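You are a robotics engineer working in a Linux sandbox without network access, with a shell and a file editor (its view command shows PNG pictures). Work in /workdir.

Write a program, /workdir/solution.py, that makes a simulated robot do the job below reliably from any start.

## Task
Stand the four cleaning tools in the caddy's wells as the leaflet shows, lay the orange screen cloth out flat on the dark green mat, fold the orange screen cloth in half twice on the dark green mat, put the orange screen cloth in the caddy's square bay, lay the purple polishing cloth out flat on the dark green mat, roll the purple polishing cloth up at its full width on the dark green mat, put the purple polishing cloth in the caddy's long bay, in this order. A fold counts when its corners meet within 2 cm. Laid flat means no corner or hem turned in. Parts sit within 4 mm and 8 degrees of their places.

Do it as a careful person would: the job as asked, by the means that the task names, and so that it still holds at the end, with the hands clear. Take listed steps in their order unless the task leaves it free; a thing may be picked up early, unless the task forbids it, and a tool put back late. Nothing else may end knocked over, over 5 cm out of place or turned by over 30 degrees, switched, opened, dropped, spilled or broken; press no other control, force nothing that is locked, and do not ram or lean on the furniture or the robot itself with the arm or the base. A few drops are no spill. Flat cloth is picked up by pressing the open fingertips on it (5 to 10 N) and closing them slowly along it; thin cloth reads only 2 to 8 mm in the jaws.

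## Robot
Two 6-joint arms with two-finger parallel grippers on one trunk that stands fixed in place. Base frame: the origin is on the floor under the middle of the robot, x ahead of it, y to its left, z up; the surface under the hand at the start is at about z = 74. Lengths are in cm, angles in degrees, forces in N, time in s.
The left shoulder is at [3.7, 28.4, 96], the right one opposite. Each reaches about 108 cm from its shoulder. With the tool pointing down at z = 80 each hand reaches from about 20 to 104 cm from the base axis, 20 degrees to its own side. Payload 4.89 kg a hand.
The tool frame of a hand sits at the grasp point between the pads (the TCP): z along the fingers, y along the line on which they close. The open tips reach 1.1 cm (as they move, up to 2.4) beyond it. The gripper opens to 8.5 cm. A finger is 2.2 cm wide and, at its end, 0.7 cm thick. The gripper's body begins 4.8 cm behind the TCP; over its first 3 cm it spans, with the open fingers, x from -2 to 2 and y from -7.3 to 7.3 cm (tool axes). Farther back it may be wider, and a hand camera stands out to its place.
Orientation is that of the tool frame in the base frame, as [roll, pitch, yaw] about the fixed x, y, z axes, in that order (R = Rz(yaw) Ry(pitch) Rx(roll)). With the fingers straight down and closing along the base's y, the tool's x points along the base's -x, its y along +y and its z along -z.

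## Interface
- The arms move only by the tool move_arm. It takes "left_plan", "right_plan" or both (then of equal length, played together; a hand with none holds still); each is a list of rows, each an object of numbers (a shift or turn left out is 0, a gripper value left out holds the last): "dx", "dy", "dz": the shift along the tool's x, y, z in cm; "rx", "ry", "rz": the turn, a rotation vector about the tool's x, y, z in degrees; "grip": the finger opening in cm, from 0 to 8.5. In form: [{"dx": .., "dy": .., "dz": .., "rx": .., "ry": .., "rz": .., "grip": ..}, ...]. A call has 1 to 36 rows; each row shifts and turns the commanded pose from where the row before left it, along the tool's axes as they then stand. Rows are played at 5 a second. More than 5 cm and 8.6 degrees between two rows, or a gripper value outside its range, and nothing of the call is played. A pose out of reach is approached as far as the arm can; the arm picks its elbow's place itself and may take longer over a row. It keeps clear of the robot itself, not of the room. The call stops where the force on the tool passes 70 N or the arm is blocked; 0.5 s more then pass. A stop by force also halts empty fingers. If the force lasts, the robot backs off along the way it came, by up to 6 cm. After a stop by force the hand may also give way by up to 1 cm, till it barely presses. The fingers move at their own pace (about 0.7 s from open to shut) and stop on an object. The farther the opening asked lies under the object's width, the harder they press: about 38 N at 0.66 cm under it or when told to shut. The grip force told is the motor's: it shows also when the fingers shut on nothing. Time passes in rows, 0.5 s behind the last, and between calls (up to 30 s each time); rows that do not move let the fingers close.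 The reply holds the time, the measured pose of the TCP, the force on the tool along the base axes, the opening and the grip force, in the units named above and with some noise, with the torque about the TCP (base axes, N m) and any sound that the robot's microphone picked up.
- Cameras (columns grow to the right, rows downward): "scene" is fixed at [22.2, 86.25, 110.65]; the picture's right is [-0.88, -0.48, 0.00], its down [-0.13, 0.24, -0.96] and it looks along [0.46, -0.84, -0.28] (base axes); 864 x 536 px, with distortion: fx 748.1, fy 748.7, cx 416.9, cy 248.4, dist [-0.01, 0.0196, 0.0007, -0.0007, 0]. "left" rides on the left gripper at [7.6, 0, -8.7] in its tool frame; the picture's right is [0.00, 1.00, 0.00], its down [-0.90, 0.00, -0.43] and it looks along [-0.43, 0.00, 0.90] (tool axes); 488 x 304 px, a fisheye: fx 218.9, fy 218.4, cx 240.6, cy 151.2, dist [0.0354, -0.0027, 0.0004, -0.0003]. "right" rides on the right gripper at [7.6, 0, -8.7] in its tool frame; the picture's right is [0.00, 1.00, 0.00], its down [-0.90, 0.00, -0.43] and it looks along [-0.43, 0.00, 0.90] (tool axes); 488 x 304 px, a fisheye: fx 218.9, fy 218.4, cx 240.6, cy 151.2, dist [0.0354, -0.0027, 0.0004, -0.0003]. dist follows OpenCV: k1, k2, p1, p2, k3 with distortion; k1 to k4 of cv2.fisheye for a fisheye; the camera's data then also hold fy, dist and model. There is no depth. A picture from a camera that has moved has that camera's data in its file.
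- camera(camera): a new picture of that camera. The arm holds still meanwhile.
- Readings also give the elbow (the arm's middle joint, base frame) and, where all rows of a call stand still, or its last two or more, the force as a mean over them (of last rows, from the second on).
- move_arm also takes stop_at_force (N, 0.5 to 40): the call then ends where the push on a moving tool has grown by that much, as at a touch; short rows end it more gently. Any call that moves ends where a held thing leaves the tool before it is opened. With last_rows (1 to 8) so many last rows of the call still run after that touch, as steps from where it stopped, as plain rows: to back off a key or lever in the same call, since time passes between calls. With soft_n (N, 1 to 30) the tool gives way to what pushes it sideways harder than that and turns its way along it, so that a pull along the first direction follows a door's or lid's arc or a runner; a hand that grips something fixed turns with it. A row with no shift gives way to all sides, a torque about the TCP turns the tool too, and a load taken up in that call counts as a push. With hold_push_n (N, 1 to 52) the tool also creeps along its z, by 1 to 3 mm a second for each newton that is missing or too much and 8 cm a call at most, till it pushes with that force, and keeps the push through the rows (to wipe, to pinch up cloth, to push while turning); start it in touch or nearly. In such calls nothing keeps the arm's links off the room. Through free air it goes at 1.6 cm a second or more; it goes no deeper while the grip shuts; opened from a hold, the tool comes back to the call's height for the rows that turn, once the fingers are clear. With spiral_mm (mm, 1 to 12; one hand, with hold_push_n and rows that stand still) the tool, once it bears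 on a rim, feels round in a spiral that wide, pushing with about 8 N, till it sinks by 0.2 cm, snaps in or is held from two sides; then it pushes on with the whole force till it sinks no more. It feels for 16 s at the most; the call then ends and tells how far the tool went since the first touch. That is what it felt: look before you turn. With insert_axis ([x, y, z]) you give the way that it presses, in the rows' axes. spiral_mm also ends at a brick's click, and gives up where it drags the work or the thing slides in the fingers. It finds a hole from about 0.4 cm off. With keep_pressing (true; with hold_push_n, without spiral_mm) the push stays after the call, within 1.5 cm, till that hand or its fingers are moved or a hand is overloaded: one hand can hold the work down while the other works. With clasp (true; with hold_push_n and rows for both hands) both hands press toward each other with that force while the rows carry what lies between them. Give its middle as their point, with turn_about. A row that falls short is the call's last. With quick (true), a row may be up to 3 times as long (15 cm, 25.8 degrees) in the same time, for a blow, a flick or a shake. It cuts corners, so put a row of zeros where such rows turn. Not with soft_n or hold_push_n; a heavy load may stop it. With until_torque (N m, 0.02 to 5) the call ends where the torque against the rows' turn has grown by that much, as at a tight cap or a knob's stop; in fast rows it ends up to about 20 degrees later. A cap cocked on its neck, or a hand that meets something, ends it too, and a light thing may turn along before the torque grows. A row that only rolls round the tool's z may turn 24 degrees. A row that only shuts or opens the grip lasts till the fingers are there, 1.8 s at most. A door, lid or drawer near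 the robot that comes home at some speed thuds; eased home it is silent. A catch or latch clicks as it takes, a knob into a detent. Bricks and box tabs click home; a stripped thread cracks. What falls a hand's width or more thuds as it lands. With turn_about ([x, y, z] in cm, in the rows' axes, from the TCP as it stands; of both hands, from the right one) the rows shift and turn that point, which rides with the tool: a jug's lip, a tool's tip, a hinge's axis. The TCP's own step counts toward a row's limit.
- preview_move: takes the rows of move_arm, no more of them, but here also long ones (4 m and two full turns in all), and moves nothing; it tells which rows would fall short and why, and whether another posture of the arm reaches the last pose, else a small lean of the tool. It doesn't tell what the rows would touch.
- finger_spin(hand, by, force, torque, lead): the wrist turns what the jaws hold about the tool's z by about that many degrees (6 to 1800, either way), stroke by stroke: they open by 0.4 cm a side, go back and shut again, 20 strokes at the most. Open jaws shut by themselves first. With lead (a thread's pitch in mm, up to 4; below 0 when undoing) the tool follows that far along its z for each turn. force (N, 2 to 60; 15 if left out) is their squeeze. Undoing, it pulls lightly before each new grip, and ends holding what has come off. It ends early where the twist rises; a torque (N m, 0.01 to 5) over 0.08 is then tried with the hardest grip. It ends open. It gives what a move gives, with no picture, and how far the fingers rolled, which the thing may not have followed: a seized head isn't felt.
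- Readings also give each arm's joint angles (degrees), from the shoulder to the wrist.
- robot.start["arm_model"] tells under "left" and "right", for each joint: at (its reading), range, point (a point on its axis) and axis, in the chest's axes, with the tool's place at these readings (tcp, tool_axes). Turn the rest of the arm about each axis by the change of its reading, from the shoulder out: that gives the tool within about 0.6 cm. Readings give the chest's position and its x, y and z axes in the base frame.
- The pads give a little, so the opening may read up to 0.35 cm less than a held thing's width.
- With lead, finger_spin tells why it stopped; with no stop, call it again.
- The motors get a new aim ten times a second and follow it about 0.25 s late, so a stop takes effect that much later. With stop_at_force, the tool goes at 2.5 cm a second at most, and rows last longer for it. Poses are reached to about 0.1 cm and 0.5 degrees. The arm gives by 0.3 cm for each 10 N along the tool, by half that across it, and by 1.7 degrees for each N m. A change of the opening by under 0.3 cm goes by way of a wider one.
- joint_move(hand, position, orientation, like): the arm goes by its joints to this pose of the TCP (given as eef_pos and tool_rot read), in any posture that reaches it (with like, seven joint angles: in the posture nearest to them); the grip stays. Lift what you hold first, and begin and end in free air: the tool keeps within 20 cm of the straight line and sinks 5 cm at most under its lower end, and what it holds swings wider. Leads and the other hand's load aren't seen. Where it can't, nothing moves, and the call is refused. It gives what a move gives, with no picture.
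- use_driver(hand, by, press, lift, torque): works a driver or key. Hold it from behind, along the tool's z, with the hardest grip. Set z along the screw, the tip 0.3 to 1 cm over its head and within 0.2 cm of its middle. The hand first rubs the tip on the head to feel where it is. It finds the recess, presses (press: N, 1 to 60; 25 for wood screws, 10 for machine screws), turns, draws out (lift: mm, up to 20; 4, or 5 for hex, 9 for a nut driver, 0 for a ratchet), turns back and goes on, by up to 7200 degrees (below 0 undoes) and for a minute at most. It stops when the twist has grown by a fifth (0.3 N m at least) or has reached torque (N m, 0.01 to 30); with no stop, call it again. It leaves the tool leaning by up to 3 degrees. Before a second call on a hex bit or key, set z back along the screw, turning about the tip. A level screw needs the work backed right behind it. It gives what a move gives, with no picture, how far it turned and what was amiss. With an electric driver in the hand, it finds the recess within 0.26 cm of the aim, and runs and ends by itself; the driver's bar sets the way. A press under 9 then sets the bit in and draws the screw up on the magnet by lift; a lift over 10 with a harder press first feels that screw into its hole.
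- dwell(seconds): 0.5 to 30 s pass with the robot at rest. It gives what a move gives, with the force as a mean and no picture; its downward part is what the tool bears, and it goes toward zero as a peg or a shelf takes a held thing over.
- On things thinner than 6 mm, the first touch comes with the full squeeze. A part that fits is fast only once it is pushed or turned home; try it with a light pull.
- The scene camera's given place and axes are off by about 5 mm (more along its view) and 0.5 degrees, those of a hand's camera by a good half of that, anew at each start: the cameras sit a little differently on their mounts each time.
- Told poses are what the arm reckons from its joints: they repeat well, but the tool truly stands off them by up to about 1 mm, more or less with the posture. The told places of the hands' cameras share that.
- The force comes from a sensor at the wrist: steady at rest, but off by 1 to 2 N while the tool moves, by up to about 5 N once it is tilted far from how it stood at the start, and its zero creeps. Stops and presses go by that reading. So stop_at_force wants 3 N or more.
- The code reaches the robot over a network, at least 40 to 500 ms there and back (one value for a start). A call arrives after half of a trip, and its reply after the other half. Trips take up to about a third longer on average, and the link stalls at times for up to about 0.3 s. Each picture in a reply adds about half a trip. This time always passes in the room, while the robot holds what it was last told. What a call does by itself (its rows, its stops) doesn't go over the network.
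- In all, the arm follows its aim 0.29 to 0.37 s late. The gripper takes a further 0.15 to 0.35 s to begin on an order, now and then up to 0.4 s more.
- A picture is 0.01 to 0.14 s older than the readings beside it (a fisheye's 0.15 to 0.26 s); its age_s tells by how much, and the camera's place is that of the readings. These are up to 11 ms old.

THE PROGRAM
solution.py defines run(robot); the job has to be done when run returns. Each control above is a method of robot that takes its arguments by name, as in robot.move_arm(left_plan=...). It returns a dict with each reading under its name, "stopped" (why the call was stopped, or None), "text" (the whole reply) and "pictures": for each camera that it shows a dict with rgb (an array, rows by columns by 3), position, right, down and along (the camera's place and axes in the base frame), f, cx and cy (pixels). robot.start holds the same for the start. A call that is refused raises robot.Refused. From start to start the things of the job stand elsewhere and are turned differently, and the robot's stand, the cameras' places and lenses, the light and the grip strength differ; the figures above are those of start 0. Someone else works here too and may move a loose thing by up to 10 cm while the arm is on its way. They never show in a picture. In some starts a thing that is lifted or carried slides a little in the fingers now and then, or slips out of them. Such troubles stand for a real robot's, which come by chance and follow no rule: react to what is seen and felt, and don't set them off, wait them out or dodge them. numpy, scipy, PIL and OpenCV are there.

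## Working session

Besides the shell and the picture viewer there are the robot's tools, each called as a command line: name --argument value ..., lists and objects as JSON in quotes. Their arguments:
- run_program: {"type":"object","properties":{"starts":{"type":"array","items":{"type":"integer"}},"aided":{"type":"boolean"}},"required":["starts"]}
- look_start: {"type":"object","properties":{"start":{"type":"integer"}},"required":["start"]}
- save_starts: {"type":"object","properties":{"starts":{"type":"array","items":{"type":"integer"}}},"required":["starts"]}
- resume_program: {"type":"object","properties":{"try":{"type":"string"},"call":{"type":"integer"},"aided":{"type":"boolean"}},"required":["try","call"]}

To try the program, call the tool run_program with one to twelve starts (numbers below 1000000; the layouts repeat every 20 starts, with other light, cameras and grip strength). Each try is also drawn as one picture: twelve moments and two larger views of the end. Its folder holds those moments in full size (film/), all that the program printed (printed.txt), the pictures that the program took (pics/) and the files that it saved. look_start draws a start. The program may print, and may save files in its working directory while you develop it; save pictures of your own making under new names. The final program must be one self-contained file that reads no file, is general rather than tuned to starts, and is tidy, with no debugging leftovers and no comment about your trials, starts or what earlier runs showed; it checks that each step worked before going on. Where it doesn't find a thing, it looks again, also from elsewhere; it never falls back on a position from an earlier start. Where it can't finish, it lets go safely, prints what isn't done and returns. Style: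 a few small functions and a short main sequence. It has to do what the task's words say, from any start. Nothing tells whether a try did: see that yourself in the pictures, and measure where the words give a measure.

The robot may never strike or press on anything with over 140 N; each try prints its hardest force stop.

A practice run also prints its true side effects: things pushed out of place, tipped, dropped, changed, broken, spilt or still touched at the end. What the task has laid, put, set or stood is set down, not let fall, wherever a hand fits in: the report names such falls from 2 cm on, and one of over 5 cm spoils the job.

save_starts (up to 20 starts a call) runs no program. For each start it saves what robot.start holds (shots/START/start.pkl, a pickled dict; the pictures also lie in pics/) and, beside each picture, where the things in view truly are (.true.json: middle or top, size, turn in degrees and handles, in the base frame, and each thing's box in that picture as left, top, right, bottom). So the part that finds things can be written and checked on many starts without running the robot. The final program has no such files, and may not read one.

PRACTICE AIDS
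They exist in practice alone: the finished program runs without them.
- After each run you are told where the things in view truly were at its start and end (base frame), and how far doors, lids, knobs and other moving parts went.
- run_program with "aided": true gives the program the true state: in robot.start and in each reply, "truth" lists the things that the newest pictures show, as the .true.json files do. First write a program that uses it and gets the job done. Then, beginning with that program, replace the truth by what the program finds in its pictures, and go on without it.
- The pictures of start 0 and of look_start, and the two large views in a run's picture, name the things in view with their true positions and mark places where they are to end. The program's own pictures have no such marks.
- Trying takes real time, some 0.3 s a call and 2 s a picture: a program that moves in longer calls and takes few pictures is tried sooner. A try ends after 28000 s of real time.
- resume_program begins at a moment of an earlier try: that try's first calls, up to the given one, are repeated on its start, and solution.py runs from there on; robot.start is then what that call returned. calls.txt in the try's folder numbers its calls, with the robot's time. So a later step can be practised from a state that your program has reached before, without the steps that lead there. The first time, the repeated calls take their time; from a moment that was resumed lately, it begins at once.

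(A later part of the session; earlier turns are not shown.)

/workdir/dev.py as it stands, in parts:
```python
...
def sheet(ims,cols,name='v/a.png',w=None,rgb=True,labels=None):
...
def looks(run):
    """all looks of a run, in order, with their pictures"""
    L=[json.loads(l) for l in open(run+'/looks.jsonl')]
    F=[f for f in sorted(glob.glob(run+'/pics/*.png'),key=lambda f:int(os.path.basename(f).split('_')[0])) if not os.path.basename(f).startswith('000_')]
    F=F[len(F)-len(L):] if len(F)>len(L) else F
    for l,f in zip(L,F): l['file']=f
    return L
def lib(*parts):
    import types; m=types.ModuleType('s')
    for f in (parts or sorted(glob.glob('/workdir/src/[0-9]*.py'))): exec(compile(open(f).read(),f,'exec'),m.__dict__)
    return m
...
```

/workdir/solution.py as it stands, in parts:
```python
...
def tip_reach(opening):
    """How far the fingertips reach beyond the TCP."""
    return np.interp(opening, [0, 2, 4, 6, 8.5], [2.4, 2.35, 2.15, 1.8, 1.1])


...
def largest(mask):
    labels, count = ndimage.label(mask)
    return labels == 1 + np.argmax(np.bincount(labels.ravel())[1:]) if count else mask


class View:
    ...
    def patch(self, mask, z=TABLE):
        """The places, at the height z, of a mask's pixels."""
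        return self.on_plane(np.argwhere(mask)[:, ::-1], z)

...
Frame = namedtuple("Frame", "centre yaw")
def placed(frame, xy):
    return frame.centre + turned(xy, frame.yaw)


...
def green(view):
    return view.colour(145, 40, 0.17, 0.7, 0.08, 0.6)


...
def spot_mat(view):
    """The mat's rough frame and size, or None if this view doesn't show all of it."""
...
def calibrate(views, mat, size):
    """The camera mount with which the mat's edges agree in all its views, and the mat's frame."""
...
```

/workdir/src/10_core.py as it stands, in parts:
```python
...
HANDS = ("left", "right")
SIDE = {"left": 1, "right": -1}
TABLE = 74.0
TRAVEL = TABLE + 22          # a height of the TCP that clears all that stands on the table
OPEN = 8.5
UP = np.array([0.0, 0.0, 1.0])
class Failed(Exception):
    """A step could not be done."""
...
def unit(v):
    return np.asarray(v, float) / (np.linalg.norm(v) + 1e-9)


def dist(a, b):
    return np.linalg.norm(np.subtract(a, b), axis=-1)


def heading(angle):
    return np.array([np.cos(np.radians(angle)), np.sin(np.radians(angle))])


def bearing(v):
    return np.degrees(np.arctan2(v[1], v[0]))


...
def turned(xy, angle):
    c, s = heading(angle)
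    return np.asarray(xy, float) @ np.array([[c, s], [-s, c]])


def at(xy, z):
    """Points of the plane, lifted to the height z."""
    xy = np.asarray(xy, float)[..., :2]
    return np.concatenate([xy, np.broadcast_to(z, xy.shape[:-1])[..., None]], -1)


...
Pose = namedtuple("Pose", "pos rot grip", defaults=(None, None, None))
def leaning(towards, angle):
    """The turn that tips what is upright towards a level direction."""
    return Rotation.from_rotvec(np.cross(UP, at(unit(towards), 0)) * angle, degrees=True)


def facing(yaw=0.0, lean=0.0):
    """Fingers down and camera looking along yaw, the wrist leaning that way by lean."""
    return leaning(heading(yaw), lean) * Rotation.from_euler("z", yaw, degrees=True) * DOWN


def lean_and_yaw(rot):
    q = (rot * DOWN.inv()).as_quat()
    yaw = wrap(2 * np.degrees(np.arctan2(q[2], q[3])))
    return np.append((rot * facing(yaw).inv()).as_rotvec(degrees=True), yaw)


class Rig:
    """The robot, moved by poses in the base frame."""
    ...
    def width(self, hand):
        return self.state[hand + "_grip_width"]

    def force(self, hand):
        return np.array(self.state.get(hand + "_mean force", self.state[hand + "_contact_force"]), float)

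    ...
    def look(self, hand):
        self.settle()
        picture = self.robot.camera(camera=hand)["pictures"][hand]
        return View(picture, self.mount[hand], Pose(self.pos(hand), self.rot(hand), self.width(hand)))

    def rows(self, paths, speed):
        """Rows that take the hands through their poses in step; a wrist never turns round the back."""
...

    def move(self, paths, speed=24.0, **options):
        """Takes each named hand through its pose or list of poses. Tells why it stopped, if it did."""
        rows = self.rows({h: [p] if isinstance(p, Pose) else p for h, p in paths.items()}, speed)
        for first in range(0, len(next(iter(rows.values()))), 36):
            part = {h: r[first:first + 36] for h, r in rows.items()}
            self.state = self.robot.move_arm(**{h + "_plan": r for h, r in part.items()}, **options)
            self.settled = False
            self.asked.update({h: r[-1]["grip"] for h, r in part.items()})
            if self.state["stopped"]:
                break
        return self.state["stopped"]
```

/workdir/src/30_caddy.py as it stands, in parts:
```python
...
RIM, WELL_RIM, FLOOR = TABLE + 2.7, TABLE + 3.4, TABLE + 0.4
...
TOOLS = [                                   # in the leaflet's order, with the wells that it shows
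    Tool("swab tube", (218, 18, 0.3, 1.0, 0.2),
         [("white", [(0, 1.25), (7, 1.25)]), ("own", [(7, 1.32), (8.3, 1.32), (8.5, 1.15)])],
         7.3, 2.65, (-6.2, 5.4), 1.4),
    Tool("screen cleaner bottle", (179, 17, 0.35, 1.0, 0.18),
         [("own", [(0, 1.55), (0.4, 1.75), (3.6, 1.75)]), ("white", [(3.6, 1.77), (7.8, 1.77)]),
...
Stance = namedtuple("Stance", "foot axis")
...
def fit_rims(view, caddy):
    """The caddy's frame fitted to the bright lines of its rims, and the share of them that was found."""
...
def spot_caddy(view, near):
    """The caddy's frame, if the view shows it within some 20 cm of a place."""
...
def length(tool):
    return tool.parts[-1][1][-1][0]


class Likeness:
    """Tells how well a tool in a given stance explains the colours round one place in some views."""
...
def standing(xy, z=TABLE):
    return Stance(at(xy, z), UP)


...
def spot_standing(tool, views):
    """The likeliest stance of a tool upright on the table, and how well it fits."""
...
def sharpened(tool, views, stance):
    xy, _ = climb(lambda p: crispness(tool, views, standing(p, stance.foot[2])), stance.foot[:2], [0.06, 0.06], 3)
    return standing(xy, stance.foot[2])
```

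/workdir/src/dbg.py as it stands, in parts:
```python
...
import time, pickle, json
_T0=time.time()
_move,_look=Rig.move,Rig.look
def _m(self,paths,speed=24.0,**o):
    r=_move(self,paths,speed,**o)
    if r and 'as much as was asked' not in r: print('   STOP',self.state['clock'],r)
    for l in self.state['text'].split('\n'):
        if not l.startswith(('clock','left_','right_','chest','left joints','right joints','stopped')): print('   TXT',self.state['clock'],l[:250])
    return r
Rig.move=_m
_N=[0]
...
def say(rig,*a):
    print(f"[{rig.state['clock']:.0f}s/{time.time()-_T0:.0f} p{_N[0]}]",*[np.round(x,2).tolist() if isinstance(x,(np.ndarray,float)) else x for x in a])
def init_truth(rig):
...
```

```bash
cd /workdir; cat > src/40_tools.py <<'E'
# ---------------------------------------------------------------- looking round

def spare_reach(hand, pos, rot):
    """How much farther the arm could stretch at this pose; negative if it doesn't get there."""
    axes = rot.as_matrix()
    wrist = pos - 24.2 * axes[:, 2] - [6, 42 * SIDE[hand], 96]
    azimuth = bearing(wrist) + SIDE[hand] * np.degrees(np.arcsin(12.3 / max(np.hypot(*wrist[:2]), 13)))
    across = at(heading(azimuth + 90), 0)
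    link = unit(np.cross(axes[:, 2], across))
    if link @ axes[:, 0] > 0.97:            # the last joint is at its end
        return -10.0
    return 81.0 - np.linalg.norm(wrist - across * (wrist @ across) - 10 * link)


def reachable(hand, pos, rot):
    """The pose, drawn towards the arm's base as far as it takes to reach it."""
    pos = np.array(pos, float)
    for _ in range(40):
        if spare_reach(hand, pos, rot) > 1:
            break
        pos[:2] -= unit(pos[:2] - [6, 42 * SIDE[hand]])
    return Pose(pos, rot)


def travel(rig, goals, height=TRAVEL):
    """Takes hands up, across and down to their poses."""
    paths = {}
    for hand, goal in goals.items():
        start = rig.pos(hand)
        paths[hand] = [Pose(at(start, max(start[2], height))),
                       Pose(at(goal.pos, max(goal.pos[2], height)), goal.rot, goal.grip), Pose(goal.pos)]
    return rig.move(paths)


def resting(hand, mat):
    return Pose(at(mat.centre + [-8, 42 * SIDE[hand]], TABLE + 30), facing(), OPEN)


def look_from(rig, hand, xy, height, yaw=0.0, lean=10.0):
    travel(rig, {hand: reachable(hand, at(xy, TABLE + height), facing(yaw, lean))._replace(grip=OPEN)})
    return rig.look(hand)


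def survey(rig):
    """Finds the mat and trues the hand cameras on its edges. Gives its frame and the views taken."""
    rough = None
    for fallback in ((62, 0), (50, -12), (75, 12), (50, 12), (75, -12)):
        seen = np.vstack([view.patch(largest(green(view))) for view in map(rig.look, HANDS)])
        middle = np.percentile(seen, [2, 98], axis=0).mean(0) if len(seen) > 2000 else np.array(fallback, float)
        travel(rig, {"left": resting("left", Frame(middle, 0)),
                     "right": Pose(at(middle - [0, 8], TABLE + 38), facing(0, 10), OPEN)})
        views = {hand: [rig.look(hand)] for hand in HANDS}
        rough = spot_mat(views["right"][0])
        if rough:
            break
    if not rough:
        raise Failed("the mat was not found")
    for x, y, height, yaw, lean in ((-9, 19, 22, -25, 0), (12, 20, 23, 35, 15), (0, 28, 26, -75, 5)):
        travel(rig, {h: reachable(h, at(rough[0].centre + [x, y * SIDE[h]], TABLE + height), facing(yaw * SIDE[h], lean))
                     for h in HANDS})
        for hand in HANDS:
            views[hand].append(rig.look(hand))
    rig.mount, mat, _ = calibrate(views, *rough)
    return mat, views["right"] + views["left"]


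def find_caddy(rig, near):
    """The caddy's frame, from a view of the right hand straight over it."""
    for shift in ((0, 0), (0, 0), (-12, 0), (12, 0), (0, -15), (0, 15)):
        caddy = spot_caddy(look_from(rig, "right", np.add(near, shift), 26), np.add(near, shift))
        if caddy and dist(caddy.centre, np.add(near, shift)) > 8:
            caddy = spot_caddy(look_from(rig, "right", caddy.centre, 26), caddy.centre)
        if caddy:
            return caddy
    raise Failed("the caddy was not found")


# ---------------------------------------------------------------- standing the tools in their wells

def hand_balls(opening):
    """Balls (x, y, z, radius in the tool frame) that enclose the fingers, the gripper and its camera."""
    half, tip = opening / 2, tip_reach(opening)
    fingers = [(0, half + 0.6, tip - 1.2, 1.2), (0, half + 0.8, tip - 3, 1.4), (0, half + 1.8, -2.8, 1.9),
               (0, half / 2 + 3.4, -6.5, 2.1)]
    return np.array(fingers + [(x, -y, z, r) for x, y, z, r in fingers]
                    + [(0, 0, -11, 4.3), (0, 0, -16, 4.5), (0, 0, -22, 5.5), (8.3, 0, -10.2, 2.8)])


def tool_balls(tool, stance):
    return np.array([(*(stance.foot + height * stance.axis), radius) for _, profile in tool.parts
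                     for height, radius in [*profile, np.mean(profile, 0)]])


def clearance(pose, obstacles):
    """The gap between the hand at a pose and the nearest of some balls."""
    balls = hand_balls(pose.grip)
    middles = pose.pos + pose.rot.apply(balls[:, :3])
    return np.min(dist(middles[:, None], obstacles[:, :3]) - balls[:, 3:] - obstacles[:, 3], initial=9.0)


def best_turn(hand, point, rot, opening, obstacles):
    """The roomiest way to hold the hand, turned about the vertical, at a point and above it; and its merit."""
    def merit(turn):
        pose = Pose(point, Rotation.from_euler("z", turn, degrees=True) * rot, opening)
        room = min(clearance(pose._replace(pos=point + UP * rise), obstacles) for rise in (0, 3))
        reach = min(spare_reach(hand, point + UP * rise, pose.rot) for rise in (0, CARRY))
        yaw = abs(lean_and_yaw(pose.rot)[3])
        return min(room, 2.0) + 2 * min(reach, 0) - yaw / 200 - 9 * (yaw > 150), pose
    return max(map(merit, range(0, 360, 10)), key=lambda option: option[0])


CARRY = 14.3                 # a carried tool's foot is this high over the table, above the other tools


def plan_grasp(tool, stance, well, obstacles):
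    """The right hand's pose to take a standing tool: upright if reach allows, else leaning."""
    options = []
    for lean in (0, -12, -24, -36, -45):
        merit, pose = best_turn("right", stance.foot + UP * tool.hold, facing(0, lean), tool.width + 2.4, obstacles)
        onward, _ = best_turn("right", at(well, FLOOR + tool.hold), pose.rot, tool.width + 1.2, obstacles)
        options.append((min(merit, onward) + lean / 30, pose))
    return max(options, key=lambda option: option[0])[1]


def take_tool(rig, tool, stance, well, obstacles):
    """Looks closely at a standing tool, takes and lifts it. Gives its stance in the hand, or None."""
    grasp = plan_grasp(tool, stance, well, obstacles)
    sideways = grasp.rot.apply([0, 1, 0])
    above = at(grasp.pos, TABLE + 16.5)
    aside = above + at(turned(sideways[:2], -90), 0) * 5 + sideways * 7 * np.sign(sideways @ (rig.pos("right") - above))
    views = []
    for place in (aside, above):
        travel(rig, {"right": reachable("right", place, grasp.rot)._replace(grip=OPEN)}, TABLE + 16.5)
        views.append(rig.look("right"))
    (seen, score), (last, _) = spot_standing(tool, views), spot_standing(tool, views[1:])
    if score < 0.4 or not last or max(dist(seen.foot, stance.foot), 3 * dist(seen.foot, last.foot)) > 2:
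        say(rig, 'moved?', score, seen, last)  #DEV
        return None
    stance = sharpened(tool, views, seen)
    say(rig, tool.name, stance.foot, float(score), lean_and_yaw(grasp.rot), terr(rig, tool.name, stance.foot))  #DEV
    point = stance.foot + UP * tool.hold
    rig.move({"right": Pose(at(point, TABLE + length(tool) + 2.8), grasp.rot, grasp.grip)})
    if not rig.move({"right": Pose(point, grasp.rot)}, stop_at_force=5):
        rig.grip("right", tool.width - 1.2, rows=5)
        back = rig.rot("right").inv()
        held = Stance(back.apply(stance.foot - rig.pos("right")) * [1, 0, 1], back.apply(UP))
        say(rig, 'width', rig.width("right"))  #DEV
        if abs(rig.width("right") - tool.width) < 0.8:
            if not rig.move({"right": [Pose(point + UP), Pose(point + UP * CARRY)]}, speed=15):
                return held
    let_go(rig, "right", grasp.grip)
    return None


def let_go(rig, hand, opening):
    rig.grip(hand, opening, rows=3)
    rig.move({hand: reachable(hand, at(rig.pos(hand), max(rig.pos(hand)[2], TABLE + 17)), rig.rot(hand))})


def insert_tool(rig, tool, held, caddy, obstacles):
    """Carries the held tool to its well and lowers it in. Gives the caddy's frame as last seen."""
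    def holding(foot):
        return Pose(foot - rot.apply(held.foot), rot)

    for _ in range(3):
        rot = best_turn("right", at(placed(caddy, tool.well), FLOOR + tool.hold), rig.rot("right"), tool.width + 1.2,
                        obstacles)[1].rot
        rot = Rotation.align_vectors([UP], [rot.apply(held.axis)])[0] * rot
        if rig.move({"right": reachable("right", *holding(at(caddy.centre, TABLE + CARRY))[:2])}):
            return caddy
        caddy = spot_caddy(rig.look("right"), caddy.centre) or caddy
        well = placed(caddy, tool.well)
        if rig.move({"right": [holding(at(well, TABLE + CARRY)), holding(at(well, WELL_RIM + 2))]}):
            return caddy
        again, share = fit_rims(rig.look("right"), caddy)
        say(rig, 'caddy', caddy.centre, float(caddy.yaw), placed(again, tool.well) - well, float(share), lean_and_yaw(rot), 'in hand', terr(rig, tool.name, well))  #DEV
        if share > 0.5 and dist(placed(again, tool.well), well) < 0.5:
            break
    rig.move({"right": [holding(at(well, WELL_RIM + 0.5)), holding(at(well, FLOOR - 0.3))]}, speed=2, stop_at_force=4)
    say(rig, 'down', rig.pos("right") - holding(at(well, FLOOR)).pos, rig.force("right"))  #DEV
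    if rig.pos("right")[2] > holding(at(well, FLOOR + 0.3)).pos[2]:
        rig.still("right", 3, hold_push_n=8, spiral_mm=4, insert_axis=list(map(float, rot.inv().apply(-UP))))
        say(rig, 'spiral', rig.pos("right") - holding(at(well, FLOOR)).pos, rig.force("right"))  #DEV
    let_go(rig, "right", tool.width + 1.2)
    return caddy


def stand_tools(rig, mat, views):
    stances = {tool.name: spot_standing(tool, views)[0] for tool in TOOLS}
    travel(rig, {"left": resting("left", mat)})
    caddy = find_caddy(rig, mat.centre + [3, -47])
    for tool in TOOLS:
        for _ in range(3):
            obstacles = np.vstack([tool_balls(t, stances[t.name]) for t in TOOLS if t is not tool])
            held = take_tool(rig, tool, stances[tool.name], placed(caddy, tool.well), obstacles)
            if held:
                caddy = insert_tool(rig, tool, held, caddy, obstacles)
                view = look_from(rig, "right", caddy.centre, 24)
                seat = standing(placed(caddy, tool.well), FLOOR)
                score = Likeness(tool, [view], seat.foot + 6 * UP)(seat)
                say(rig, 'seated', float(score), terr(rig, tool.name, seat.foot))  #DEV
                if score > 0.4:
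                    stances[tool.name] = seat
                    break
            views = [look_from(rig, "right", mat.centre + shift, 28) for shift in ((5, -28), (-5, -5))]
            stances[tool.name], score = spot_standing(tool, views)
            say(rig, 'again', stances[tool.name], score)  #DEV
            if score < 0.4:
                break
    return caddy


E
python3 - <<'E'
s=open('src/10_core.py').read().rstrip()+'\n'
a=s.index('    def move(self')
s=s[:a]+'''    def play(self, rows, **options):
        """Plays rows for the named hands. Tells why it stopped, if it did."""
        for first in range(0, len(next(iter(rows.values()))), 36):
            part = {h: r[first:first + 36] for h, r in rows.items()}
            self.state = self.robot.move_arm(**{h + "_plan": r for h, r in part.items()}, **options)
            self.settled = False
            self.asked.update({h: r[-1].get("grip", self.asked[h]) for h, r in part.items()})
            if self.state["stopped"]:
                break
        return self.state["stopped"]

    def move(self, paths, speed=24.0, **options):
        """Takes each named hand through its pose or list of poses."""
        return self.play(self.rows({h: [p] if isinstance(p, Pose) else p for h, p in paths.items()}, speed), **options)

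    def grip(self, hands, opening, rows, **options):
        """Brings the fingers of one hand, or of several, to an opening over so many rows."""
        hands = [hands] if hands in HANDS else hands
        return self.play({h: [{"grip": float(g)} for g in np.linspace(min(self.width(h), OPEN), opening, rows + 1)[1:]]
                          for h in hands}, **options)

    def still(self, hand, rows, **options):
        return self.play({hand: [{}] * rows}, **options)


'''
open('src/10_core.py','w').write(s)
d=open('src/dbg.py').read()
d=d.replace("_move,_look=Rig.move,Rig.look","_move,_look=Rig.play,Rig.look").replace("def _m(self,paths,speed=24.0,**o):\n    r=_move(self,paths,speed,**o)","def _m(self,rows,**o):\n    r=_move(self,rows,**o)").replace("Rig.move=_m","Rig.play=_m")
d=d.replace("_T0=time.time()\n","""_T0=time.time()
def log(*a):
    with open('log.txt','a') as o: print(*a,file=o)
""").replace("print('   STOP'","log('   STOP'").replace("print('   TXT'","log('   TXT'").replace('print(f"[{rig','log(f"[{rig')
d+='''def terr(rig,name,p):
    t=getattr(rig,'truth',{}).get(name)
    return '' if not t else f"true-est {np.round(np.array(t['centre'][:2])-p[:2],2)} z {t.get('foot_top_z')} tilt {t.get('tilt')}"
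'''
open('src/dbg.py','w').write(d)
E
cat > src/main_t.py <<'E'
def run(robot):
    rig=Rig(robot)
    mat,views=survey(rig); say(rig,mat,rig.mount['left'],rig.mount['right'])
    caddy=stand_tools(rig,mat,views); say(rig,'done')
E
cat src/[0-9]*.py src/dbg.py src/main_t.py > solution.py
```

```text
(no output)
```

run_program --starts '[0,2,3,5,7,11]' --aided true

```text
start 0: the program ran to its end; ended at 423 s after 262 calls; force stops 0; side effects: none; picture: runs/005_start0/film.png
truly, at the start (base frame, cm): cleaning caddy middle [68.2, -45.0, 75.7], turned 48.0 degrees; swab tube middle [59.6, -15.4, 78.2], turned -163.0 degrees; screen cleaner bottle middle [75.0, 1.6, 80.2], turned -169.0 degrees; keyboard brush middle [66.7, -21.4, 80.0], turned -119.0 degrees; air blower middle [75.6, -7.4, 80.3], turned 142.0 degrees; orange screen cloth middle [55.5, 38.3, 75.9], its own corners [[58.2, 39.1, 74.1], [61.3, 30.7, 74.1], [55.3, 28.0, 77.8], [46.9, 48.0, 74.2]], 31% lying open; dark green mat top [64.8, 2.0, 74.0], turned -90.0 degrees; caddy's square bay top [70.1, -52.5, 74.4], turned 48.0 degrees; purple polishing cloth middle [86.5, 33.8, 75.8], its own corners [[82.1, 31.4, 74.1], [86.7, 22.9, 74.1], [93.9, 29.3, 74.3], [84.5, 34.3, 78.7]], 28% lying open
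truly, at the end (base frame, cm): cleaning caddy middle [68.1, -45.1, 75.7], turned 48.0 degrees; swab tube middle [60.0, -46.1, 78.6], turned -163.0 degrees; screen cleaner bottle middle [52.2, -44.2, 80.6], turned -171.0 degrees; keyboard brush middle [65.4, -39.9, 80.4], turned -117.0 degrees; air blower middle [75.6, -7.4, 80.3], turned 142.0 degrees; orange screen cloth middle [55.5, 38.3, 75.9], its own corners [[58.2, 39.1, 74.1], [61.3, 30.7, 74.1], [55.3, 28.0, 77.8], [46.9, 48.0, 74.2]], 31% lying open; dark green mat top [64.8, 2.0, 74.0], turned -90.0 degrees; purple polishing cloth middle [86.5, 33.8, 75.8], its own corners [[82.1, 31.4, 74.1], [86.7, 22.9, 74.1], [93.9, 29.3, 74.3], [84.5, 34.3, 78.7]], 28% lying open; caddy's long bay top [74.0, -38.6, 74.4], turned 48.0 degrees; leaflet middle [100.1, -10.9, 87.3], turned -90.0 degrees

start 2: the program ran to its end; ended at 214 s after 144 calls; force stops 0; side effects: none; picture: runs/005_start2/film.png
truly, at the start (base frame, cm): cleaning caddy middle [73.5, -53.9, 75.7], turned -83.0 degrees; swab tube middle [74.9, -35.2, 78.2], turned 59.0 degrees; screen cleaner bottle middle [56.1, -11.0, 80.2], turned 67.0 degrees; keyboard brush middle [62.3, -25.3, 80.0], turned -96.0 degrees; air blower middle [75.1, -11.6, 80.3], turned 6.0 degrees; orange screen cloth middle [60.1, 30.3, 75.9], its own corners [[62.0, 32.5, 74.1], [66.4, 24.0, 74.1], [60.7, 19.6, 78.1], [50.6, 35.0, 74.1]], 31% lying open; dark green mat top [69.8, -3.0, 74.0], turned -90.0 degrees; caddy's square bay top [66.7, -50.6, 74.4], turned -83.0 degrees; purple polishing cloth middle [82.9, 28.0, 75.7], its own corners [[78.0, 26.1, 74.1], [80.6, 16.6, 74.1], [89.4, 21.3, 75.1], [85.7, 34.3, 74.1]], 32%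 lying open; caddy's long bay top [74.6, -62.6, 74.4], turned -83.0 degrees
truly, at the end (base frame, cm): cleaning caddy middle [73.5, -53.6, 75.7], turned -83.0 degrees; swab tube middle [78.0, -46.8, 78.6], turned 59.0 degrees; screen cleaner bottle middle [84.6, -42.3, 80.6], turned 68.0 degrees; keyboard brush middle [79.0, -54.9, 80.4], turned -96.0 degrees; air blower middle [75.1, -11.6, 80.3], turned 6.0 degrees; orange screen cloth middle [60.1, 30.3, 75.9], its own corners [[62.0, 32.5, 74.1], [66.4, 24.0, 74.1], [60.7, 19.6, 78.1], [50.6, 35.0, 74.1]], 31% lying open; dark green mat top [69.8, -3.0, 74.0], turned -90.0 degrees; caddy's square bay top [66.6, -50.2, 74.4], turned -83.0 degrees; purple polishing cloth middle [82.9, 28.0, 75.7], its own corners [[78.0, 26.1, 74.1], [80.6, 16.6, 74.1], [89.4, 21.3, 75.1], [85.7, 34.3, 74.1]], 32% lying open; caddy's long bay top [74.5, -62.3, 74.4], turned -83.0 degrees

start 3: the program ran to its end; ended at 220 s after 134 calls; force stops 0; side effects: none; picture: runs/005_start3/film.png
truly, at the start (base frame, cm): cleaning caddy middle [65.0, -50.5, 75.7], turned -11.0 degrees; swab tube middle [56.2, -8.7, 78.2], turned -101.0 degrees; screen cleaner bottle middle [44.2, -15.2, 80.2], turned -6.0 degrees; keyboard brush middle [63.8, -26.7, 80.0], turned -86.0 degrees; air blower middle [60.2, -18.9, 80.3], turned -165.0 degrees; orange screen cloth middle [53.6, 33.8, 76.2], its own corners [[56.2, 34.4, 74.1], [57.6, 26.8, 74.1], [57.4, 25.1, 74.1], [46.6, 41.1, 74.1]], 20% lying open; dark green mat top [59.8, -3.0, 74.0], turned -90.0 degrees; caddy's square bay top [59.7, -56.0, 74.4], turned -11.0 degrees; purple polishing cloth middle [81.8, 25.9, 75.8], its own corners [[75.7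, 25.4, 74.1], [76.1, 15.3, 74.1], [85.3, 16.9, 74.1], [88.4, 30.3, 74.5]], 34% lying open; caddy's long bay top [73.6, -52.1, 74.4], turned -11.0 degrees; leaflet middle [93.7, -28.0, 87.3], turned -95.0 degrees
truly, at the end (base frame, cm): cleaning caddy middle [64.7, -50.4, 75.7], turned -10.0 degrees; swab tube middle [59.5, -44.1, 78.6], turned -99.0 degrees; screen cleaner bottle middle [44.1, -15.0, 80.2], turned -9.0 degrees; keyboard brush middle [67.6, -45.5, 80.4], turned -85.0 degrees; air blower middle [60.2, -18.9, 80.3], turned -165.0 degrees; orange screen cloth middle [53.6, 33.8, 76.2], its own corners [[56.2, 34.4, 74.1], [57.6, 26.8, 74.1], [57.4, 25.1, 74.1], [46.6, 41.1, 74.1]], 20% lying open; dark green mat top [59.8, -3.0, 74.0], turned -90.0 degrees; caddy's square bay top [59.4, -56.0, 74.4], turned -10.0 degrees; purple polishing cloth middle [81.8, 25.9, 75.8], its own corners [[75.7, 25.4, 74.1], [76.1, 15.3, 74.1], [85.3, 16.9, 74.1], [88.4, 30.3, 74.5]], 34% lying open; caddy's long bay top [73.3, -52.0, 74.4], turned -10.0 degrees

start 5: the program ran to its end; ended at 216 s after 143 calls; force stops 0; side effects: none; picture: runs/005_start5/film.png
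truly, at the start (base frame, cm): cleaning caddy middle [81.5, -47.1, 75.7], turned -174.0 degrees; swab tube middle [74.7, -9.8, 78.2], turned -79.0 degrees; screen cleaner bottle middle [97.3, 1.0, 80.2], turned -20.0 degrees; keyboard brush middle [69.9, -23.9, 80.0], turned -108.0 degrees; air blower middle [88.6, -18.0, 80.3], turned 109.0 degrees; orange screen cloth middle [67.9, 26.1, 76.0], its own corners [[70.0, 27.3, 74.4], [70.0, 18.8, 74.1], [71.7, 15.9, 77.0], [59.0, 32.8, 74.2]], 26% lying open; dark green mat top [74.8, 2.0, 74.0], turned -90.0 degrees; caddy's square bay top [85.0, -40.3, 74.4], turned -174.0 degrees; purple polishing cloth middle [94.8, 34.0, 75.7], its own corners [[88.1, 33.0, 74.1], [90.5, 22.8, 74.1], [98.5, 25.4, 74.9], [96.9, 35.8, 79.7]], 34% lying open; caddy's long bay top [72.8, -48.1, 74.4], turned -174.0 degrees
truly, at the end (base frame, cm): cleaning caddy middle [81.5, -47.1, 75.7], turned -174.0 degrees; swab tube middle [88.3, -51.8, 78.6], turned -79.0 degrees; screen cleaner bottle middle [92.9, -58.3, 80.6], turned -39.0 degrees; keyboard brush middle [80.1, -52.7, 80.4], turned -108.0 degrees; air blower middle [88.6, -18.0, 80.3], turned 109.0 degrees; orange screen cloth middle [67.9, 26.1, 76.0], its own corners [[70.0, 27.3, 74.4], [70.0, 18.8, 74.1], [71.7, 15.9, 77.0], [59.0, 32.8, 74.2]], 26% lying open; dark green mat top [74.8, 2.0, 74.0], turned -90.0 degrees; caddy's square bay top [85.0, -40.3, 74.4], turned -174.0 degrees; purple polishing cloth middle [94.8, 34.0, 75.7], its own corners [[88.1, 33.0, 74.1], [90.5, 22.8, 74.1], [98.5, 25.4, 74.9], [96.9, 35.8, 79.7]], 34% lying open; caddy's long bay top [72.8, -48.1, 74.4], turned -174.0 degrees

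start 7: the program ran to its end; ended at 227 s after 138 calls; force stops 0; side effects: none; picture: runs/005_start7/film.png
truly, at the start (base frame, cm): cleaning caddy middle [61.0, -35.4, 75.7], turned -109.0 degrees; swab tube middle [62.9, 6.6, 78.2], turned 144.0 degrees; screen cleaner bottle middle [41.5, -13.8, 80.2], turned -135.0 degrees; keyboard brush middle [55.9, -8.4, 80.0], turned -77.0 degrees; air blower middle [75.5, 14.3, 80.3], turned -41.0 degrees; orange screen cloth middle [50.4, 41.8, 76.0], its own corners [[53.0, 43.0, 74.1], [54.8, 34.8, 74.1], [51.3, 31.0, 77.7], [42.7, 48.5, 74.1]], 30% lying open; dark green mat top [54.8, 12.0, 74.0], turned -90.0 degrees; caddy's square bay top [56.4, -29.3, 74.4], turned -109.0 degrees; purple polishing cloth middle [74.0, 49.7, 75.8], its own corners [[68.7, 49.0, 74.1], [72.3, 38.8, 74.1], [78.4, 43.1, 74.8], [80.6, 57.9, 74.1]], 29% lying open; caddy's long bay top [58.2, -43.7, 74.4], turned -109.0 degrees; leaflet middle [92.2, -10.0, 87.3], turned -90.0 degrees
truly, at the end (base frame, cm): cleaning caddy middle [61.0, -35.2, 75.7], turned -109.0 degrees; swab tube middle [68.1, -31.1, 78.6], turned 144.0 degrees; screen cleaner bottle middle [75.9, -29.8, 80.6], turned -134.0 degrees; keyboard brush middle [65.4, -38.8, 80.4], turned -77.0 degrees; air blower middle [75.5, 14.3, 80.3], turned -41.0 degrees; orange screen cloth middle [50.4, 41.8, 76.0], its own corners [[53.0, 43.0, 74.1], [54.8, 34.8, 74.1], [51.3, 31.0, 77.7], [42.7, 48.5, 74.1]], 30% lying open; dark green mat top [54.8, 12.0, 74.0], turned -90.0 degrees; caddy's square bay top [56.3, -29.2, 74.4], turned -109.0 degrees; purple polishing cloth middle [74.0, 49.7, 75.8], its own corners [[68.7, 49.0,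 74.1], [72.3, 38.8, 74.1], [78.4, 43.1, 74.8], [80.6, 57.9, 74.1]], 29% lying open; caddy's long bay top [58.1, -43.5, 74.4], turned -109.0 degrees

start 11: the program ran to its end; ended at 211 s after 138 calls; force stops 0; side effects: none; picture: runs/005_start11/film.png
truly, at the start (base frame, cm): cleaning caddy middle [78.9, -41.0, 75.7], turned -127.0 degrees; swab tube middle [76.4, -4.2, 78.2], turned -86.0 degrees; screen cleaner bottle middle [85.9, -13.7, 80.2], turned -130.0 degrees; keyboard brush middle [69.8, -14.8, 80.0], turned -68.0 degrees; air blower middle [85.3, 8.1, 80.3], turned 76.0 degrees; orange screen cloth middle [68.4, 44.4, 76.4], its own corners [[70.6, 43.8, 74.1], [66.9, 36.2, 74.1], [64.7, 37.5, 74.8], [61.9, 53.6, 74.2]], 19% lying open; dark green mat top [74.8, 7.0, 74.0], turned -90.0 degrees; caddy's square bay top [76.3, -33.9, 74.4], turned -127.0 degrees; purple polishing cloth middle [91.3, 37.1, 76.0], its own corners [[88.4, 34.1, 74.1], [92.3, 27.8, 74.9], [99.1, 33.6, 74.1], [89.4, 36.1, 78.0]], 22% lying open; caddy's long bay top [73.6, -48.1, 74.4], turned -127.0 degrees
truly, at the end (base frame, cm): cleaning caddy middle [78.7, -40.7, 75.7], turned -127.0 degrees; swab tube middle [86.8, -38.9, 78.6], turned -86.0 degrees; screen cleaner bottle middle [94.6, -40.1, 80.6], turned -130.0 degrees; keyboard brush middle [81.8, -45.6, 80.4], turned -69.0 degrees; air blower middle [85.3, 8.1, 80.3], turned 76.0 degrees; orange screen cloth middle [68.4, 44.4, 76.4], its own corners [[70.6, 43.8, 74.1], [66.9, 36.2, 74.1], [64.7, 37.5, 74.8], [61.9, 53.6, 74.2]], 19% lying open; dark green mat top [74.8, 7.0, 74.0], turned -90.0 degrees; caddy's square bay top [76.1, -33.5, 74.4], turned -127.0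 degrees; purple polishing cloth middle [91.3, 37.1, 76.0], its own corners [[88.4, 34.1, 74.1], [92.3, 27.8, 74.9], [99.1, 33.6, 74.1], [89.4, 36.1, 78.0]], 22% lying open; caddy's long bay top [73.4, -47.7, 74.4], turned -127.0 degrees
```

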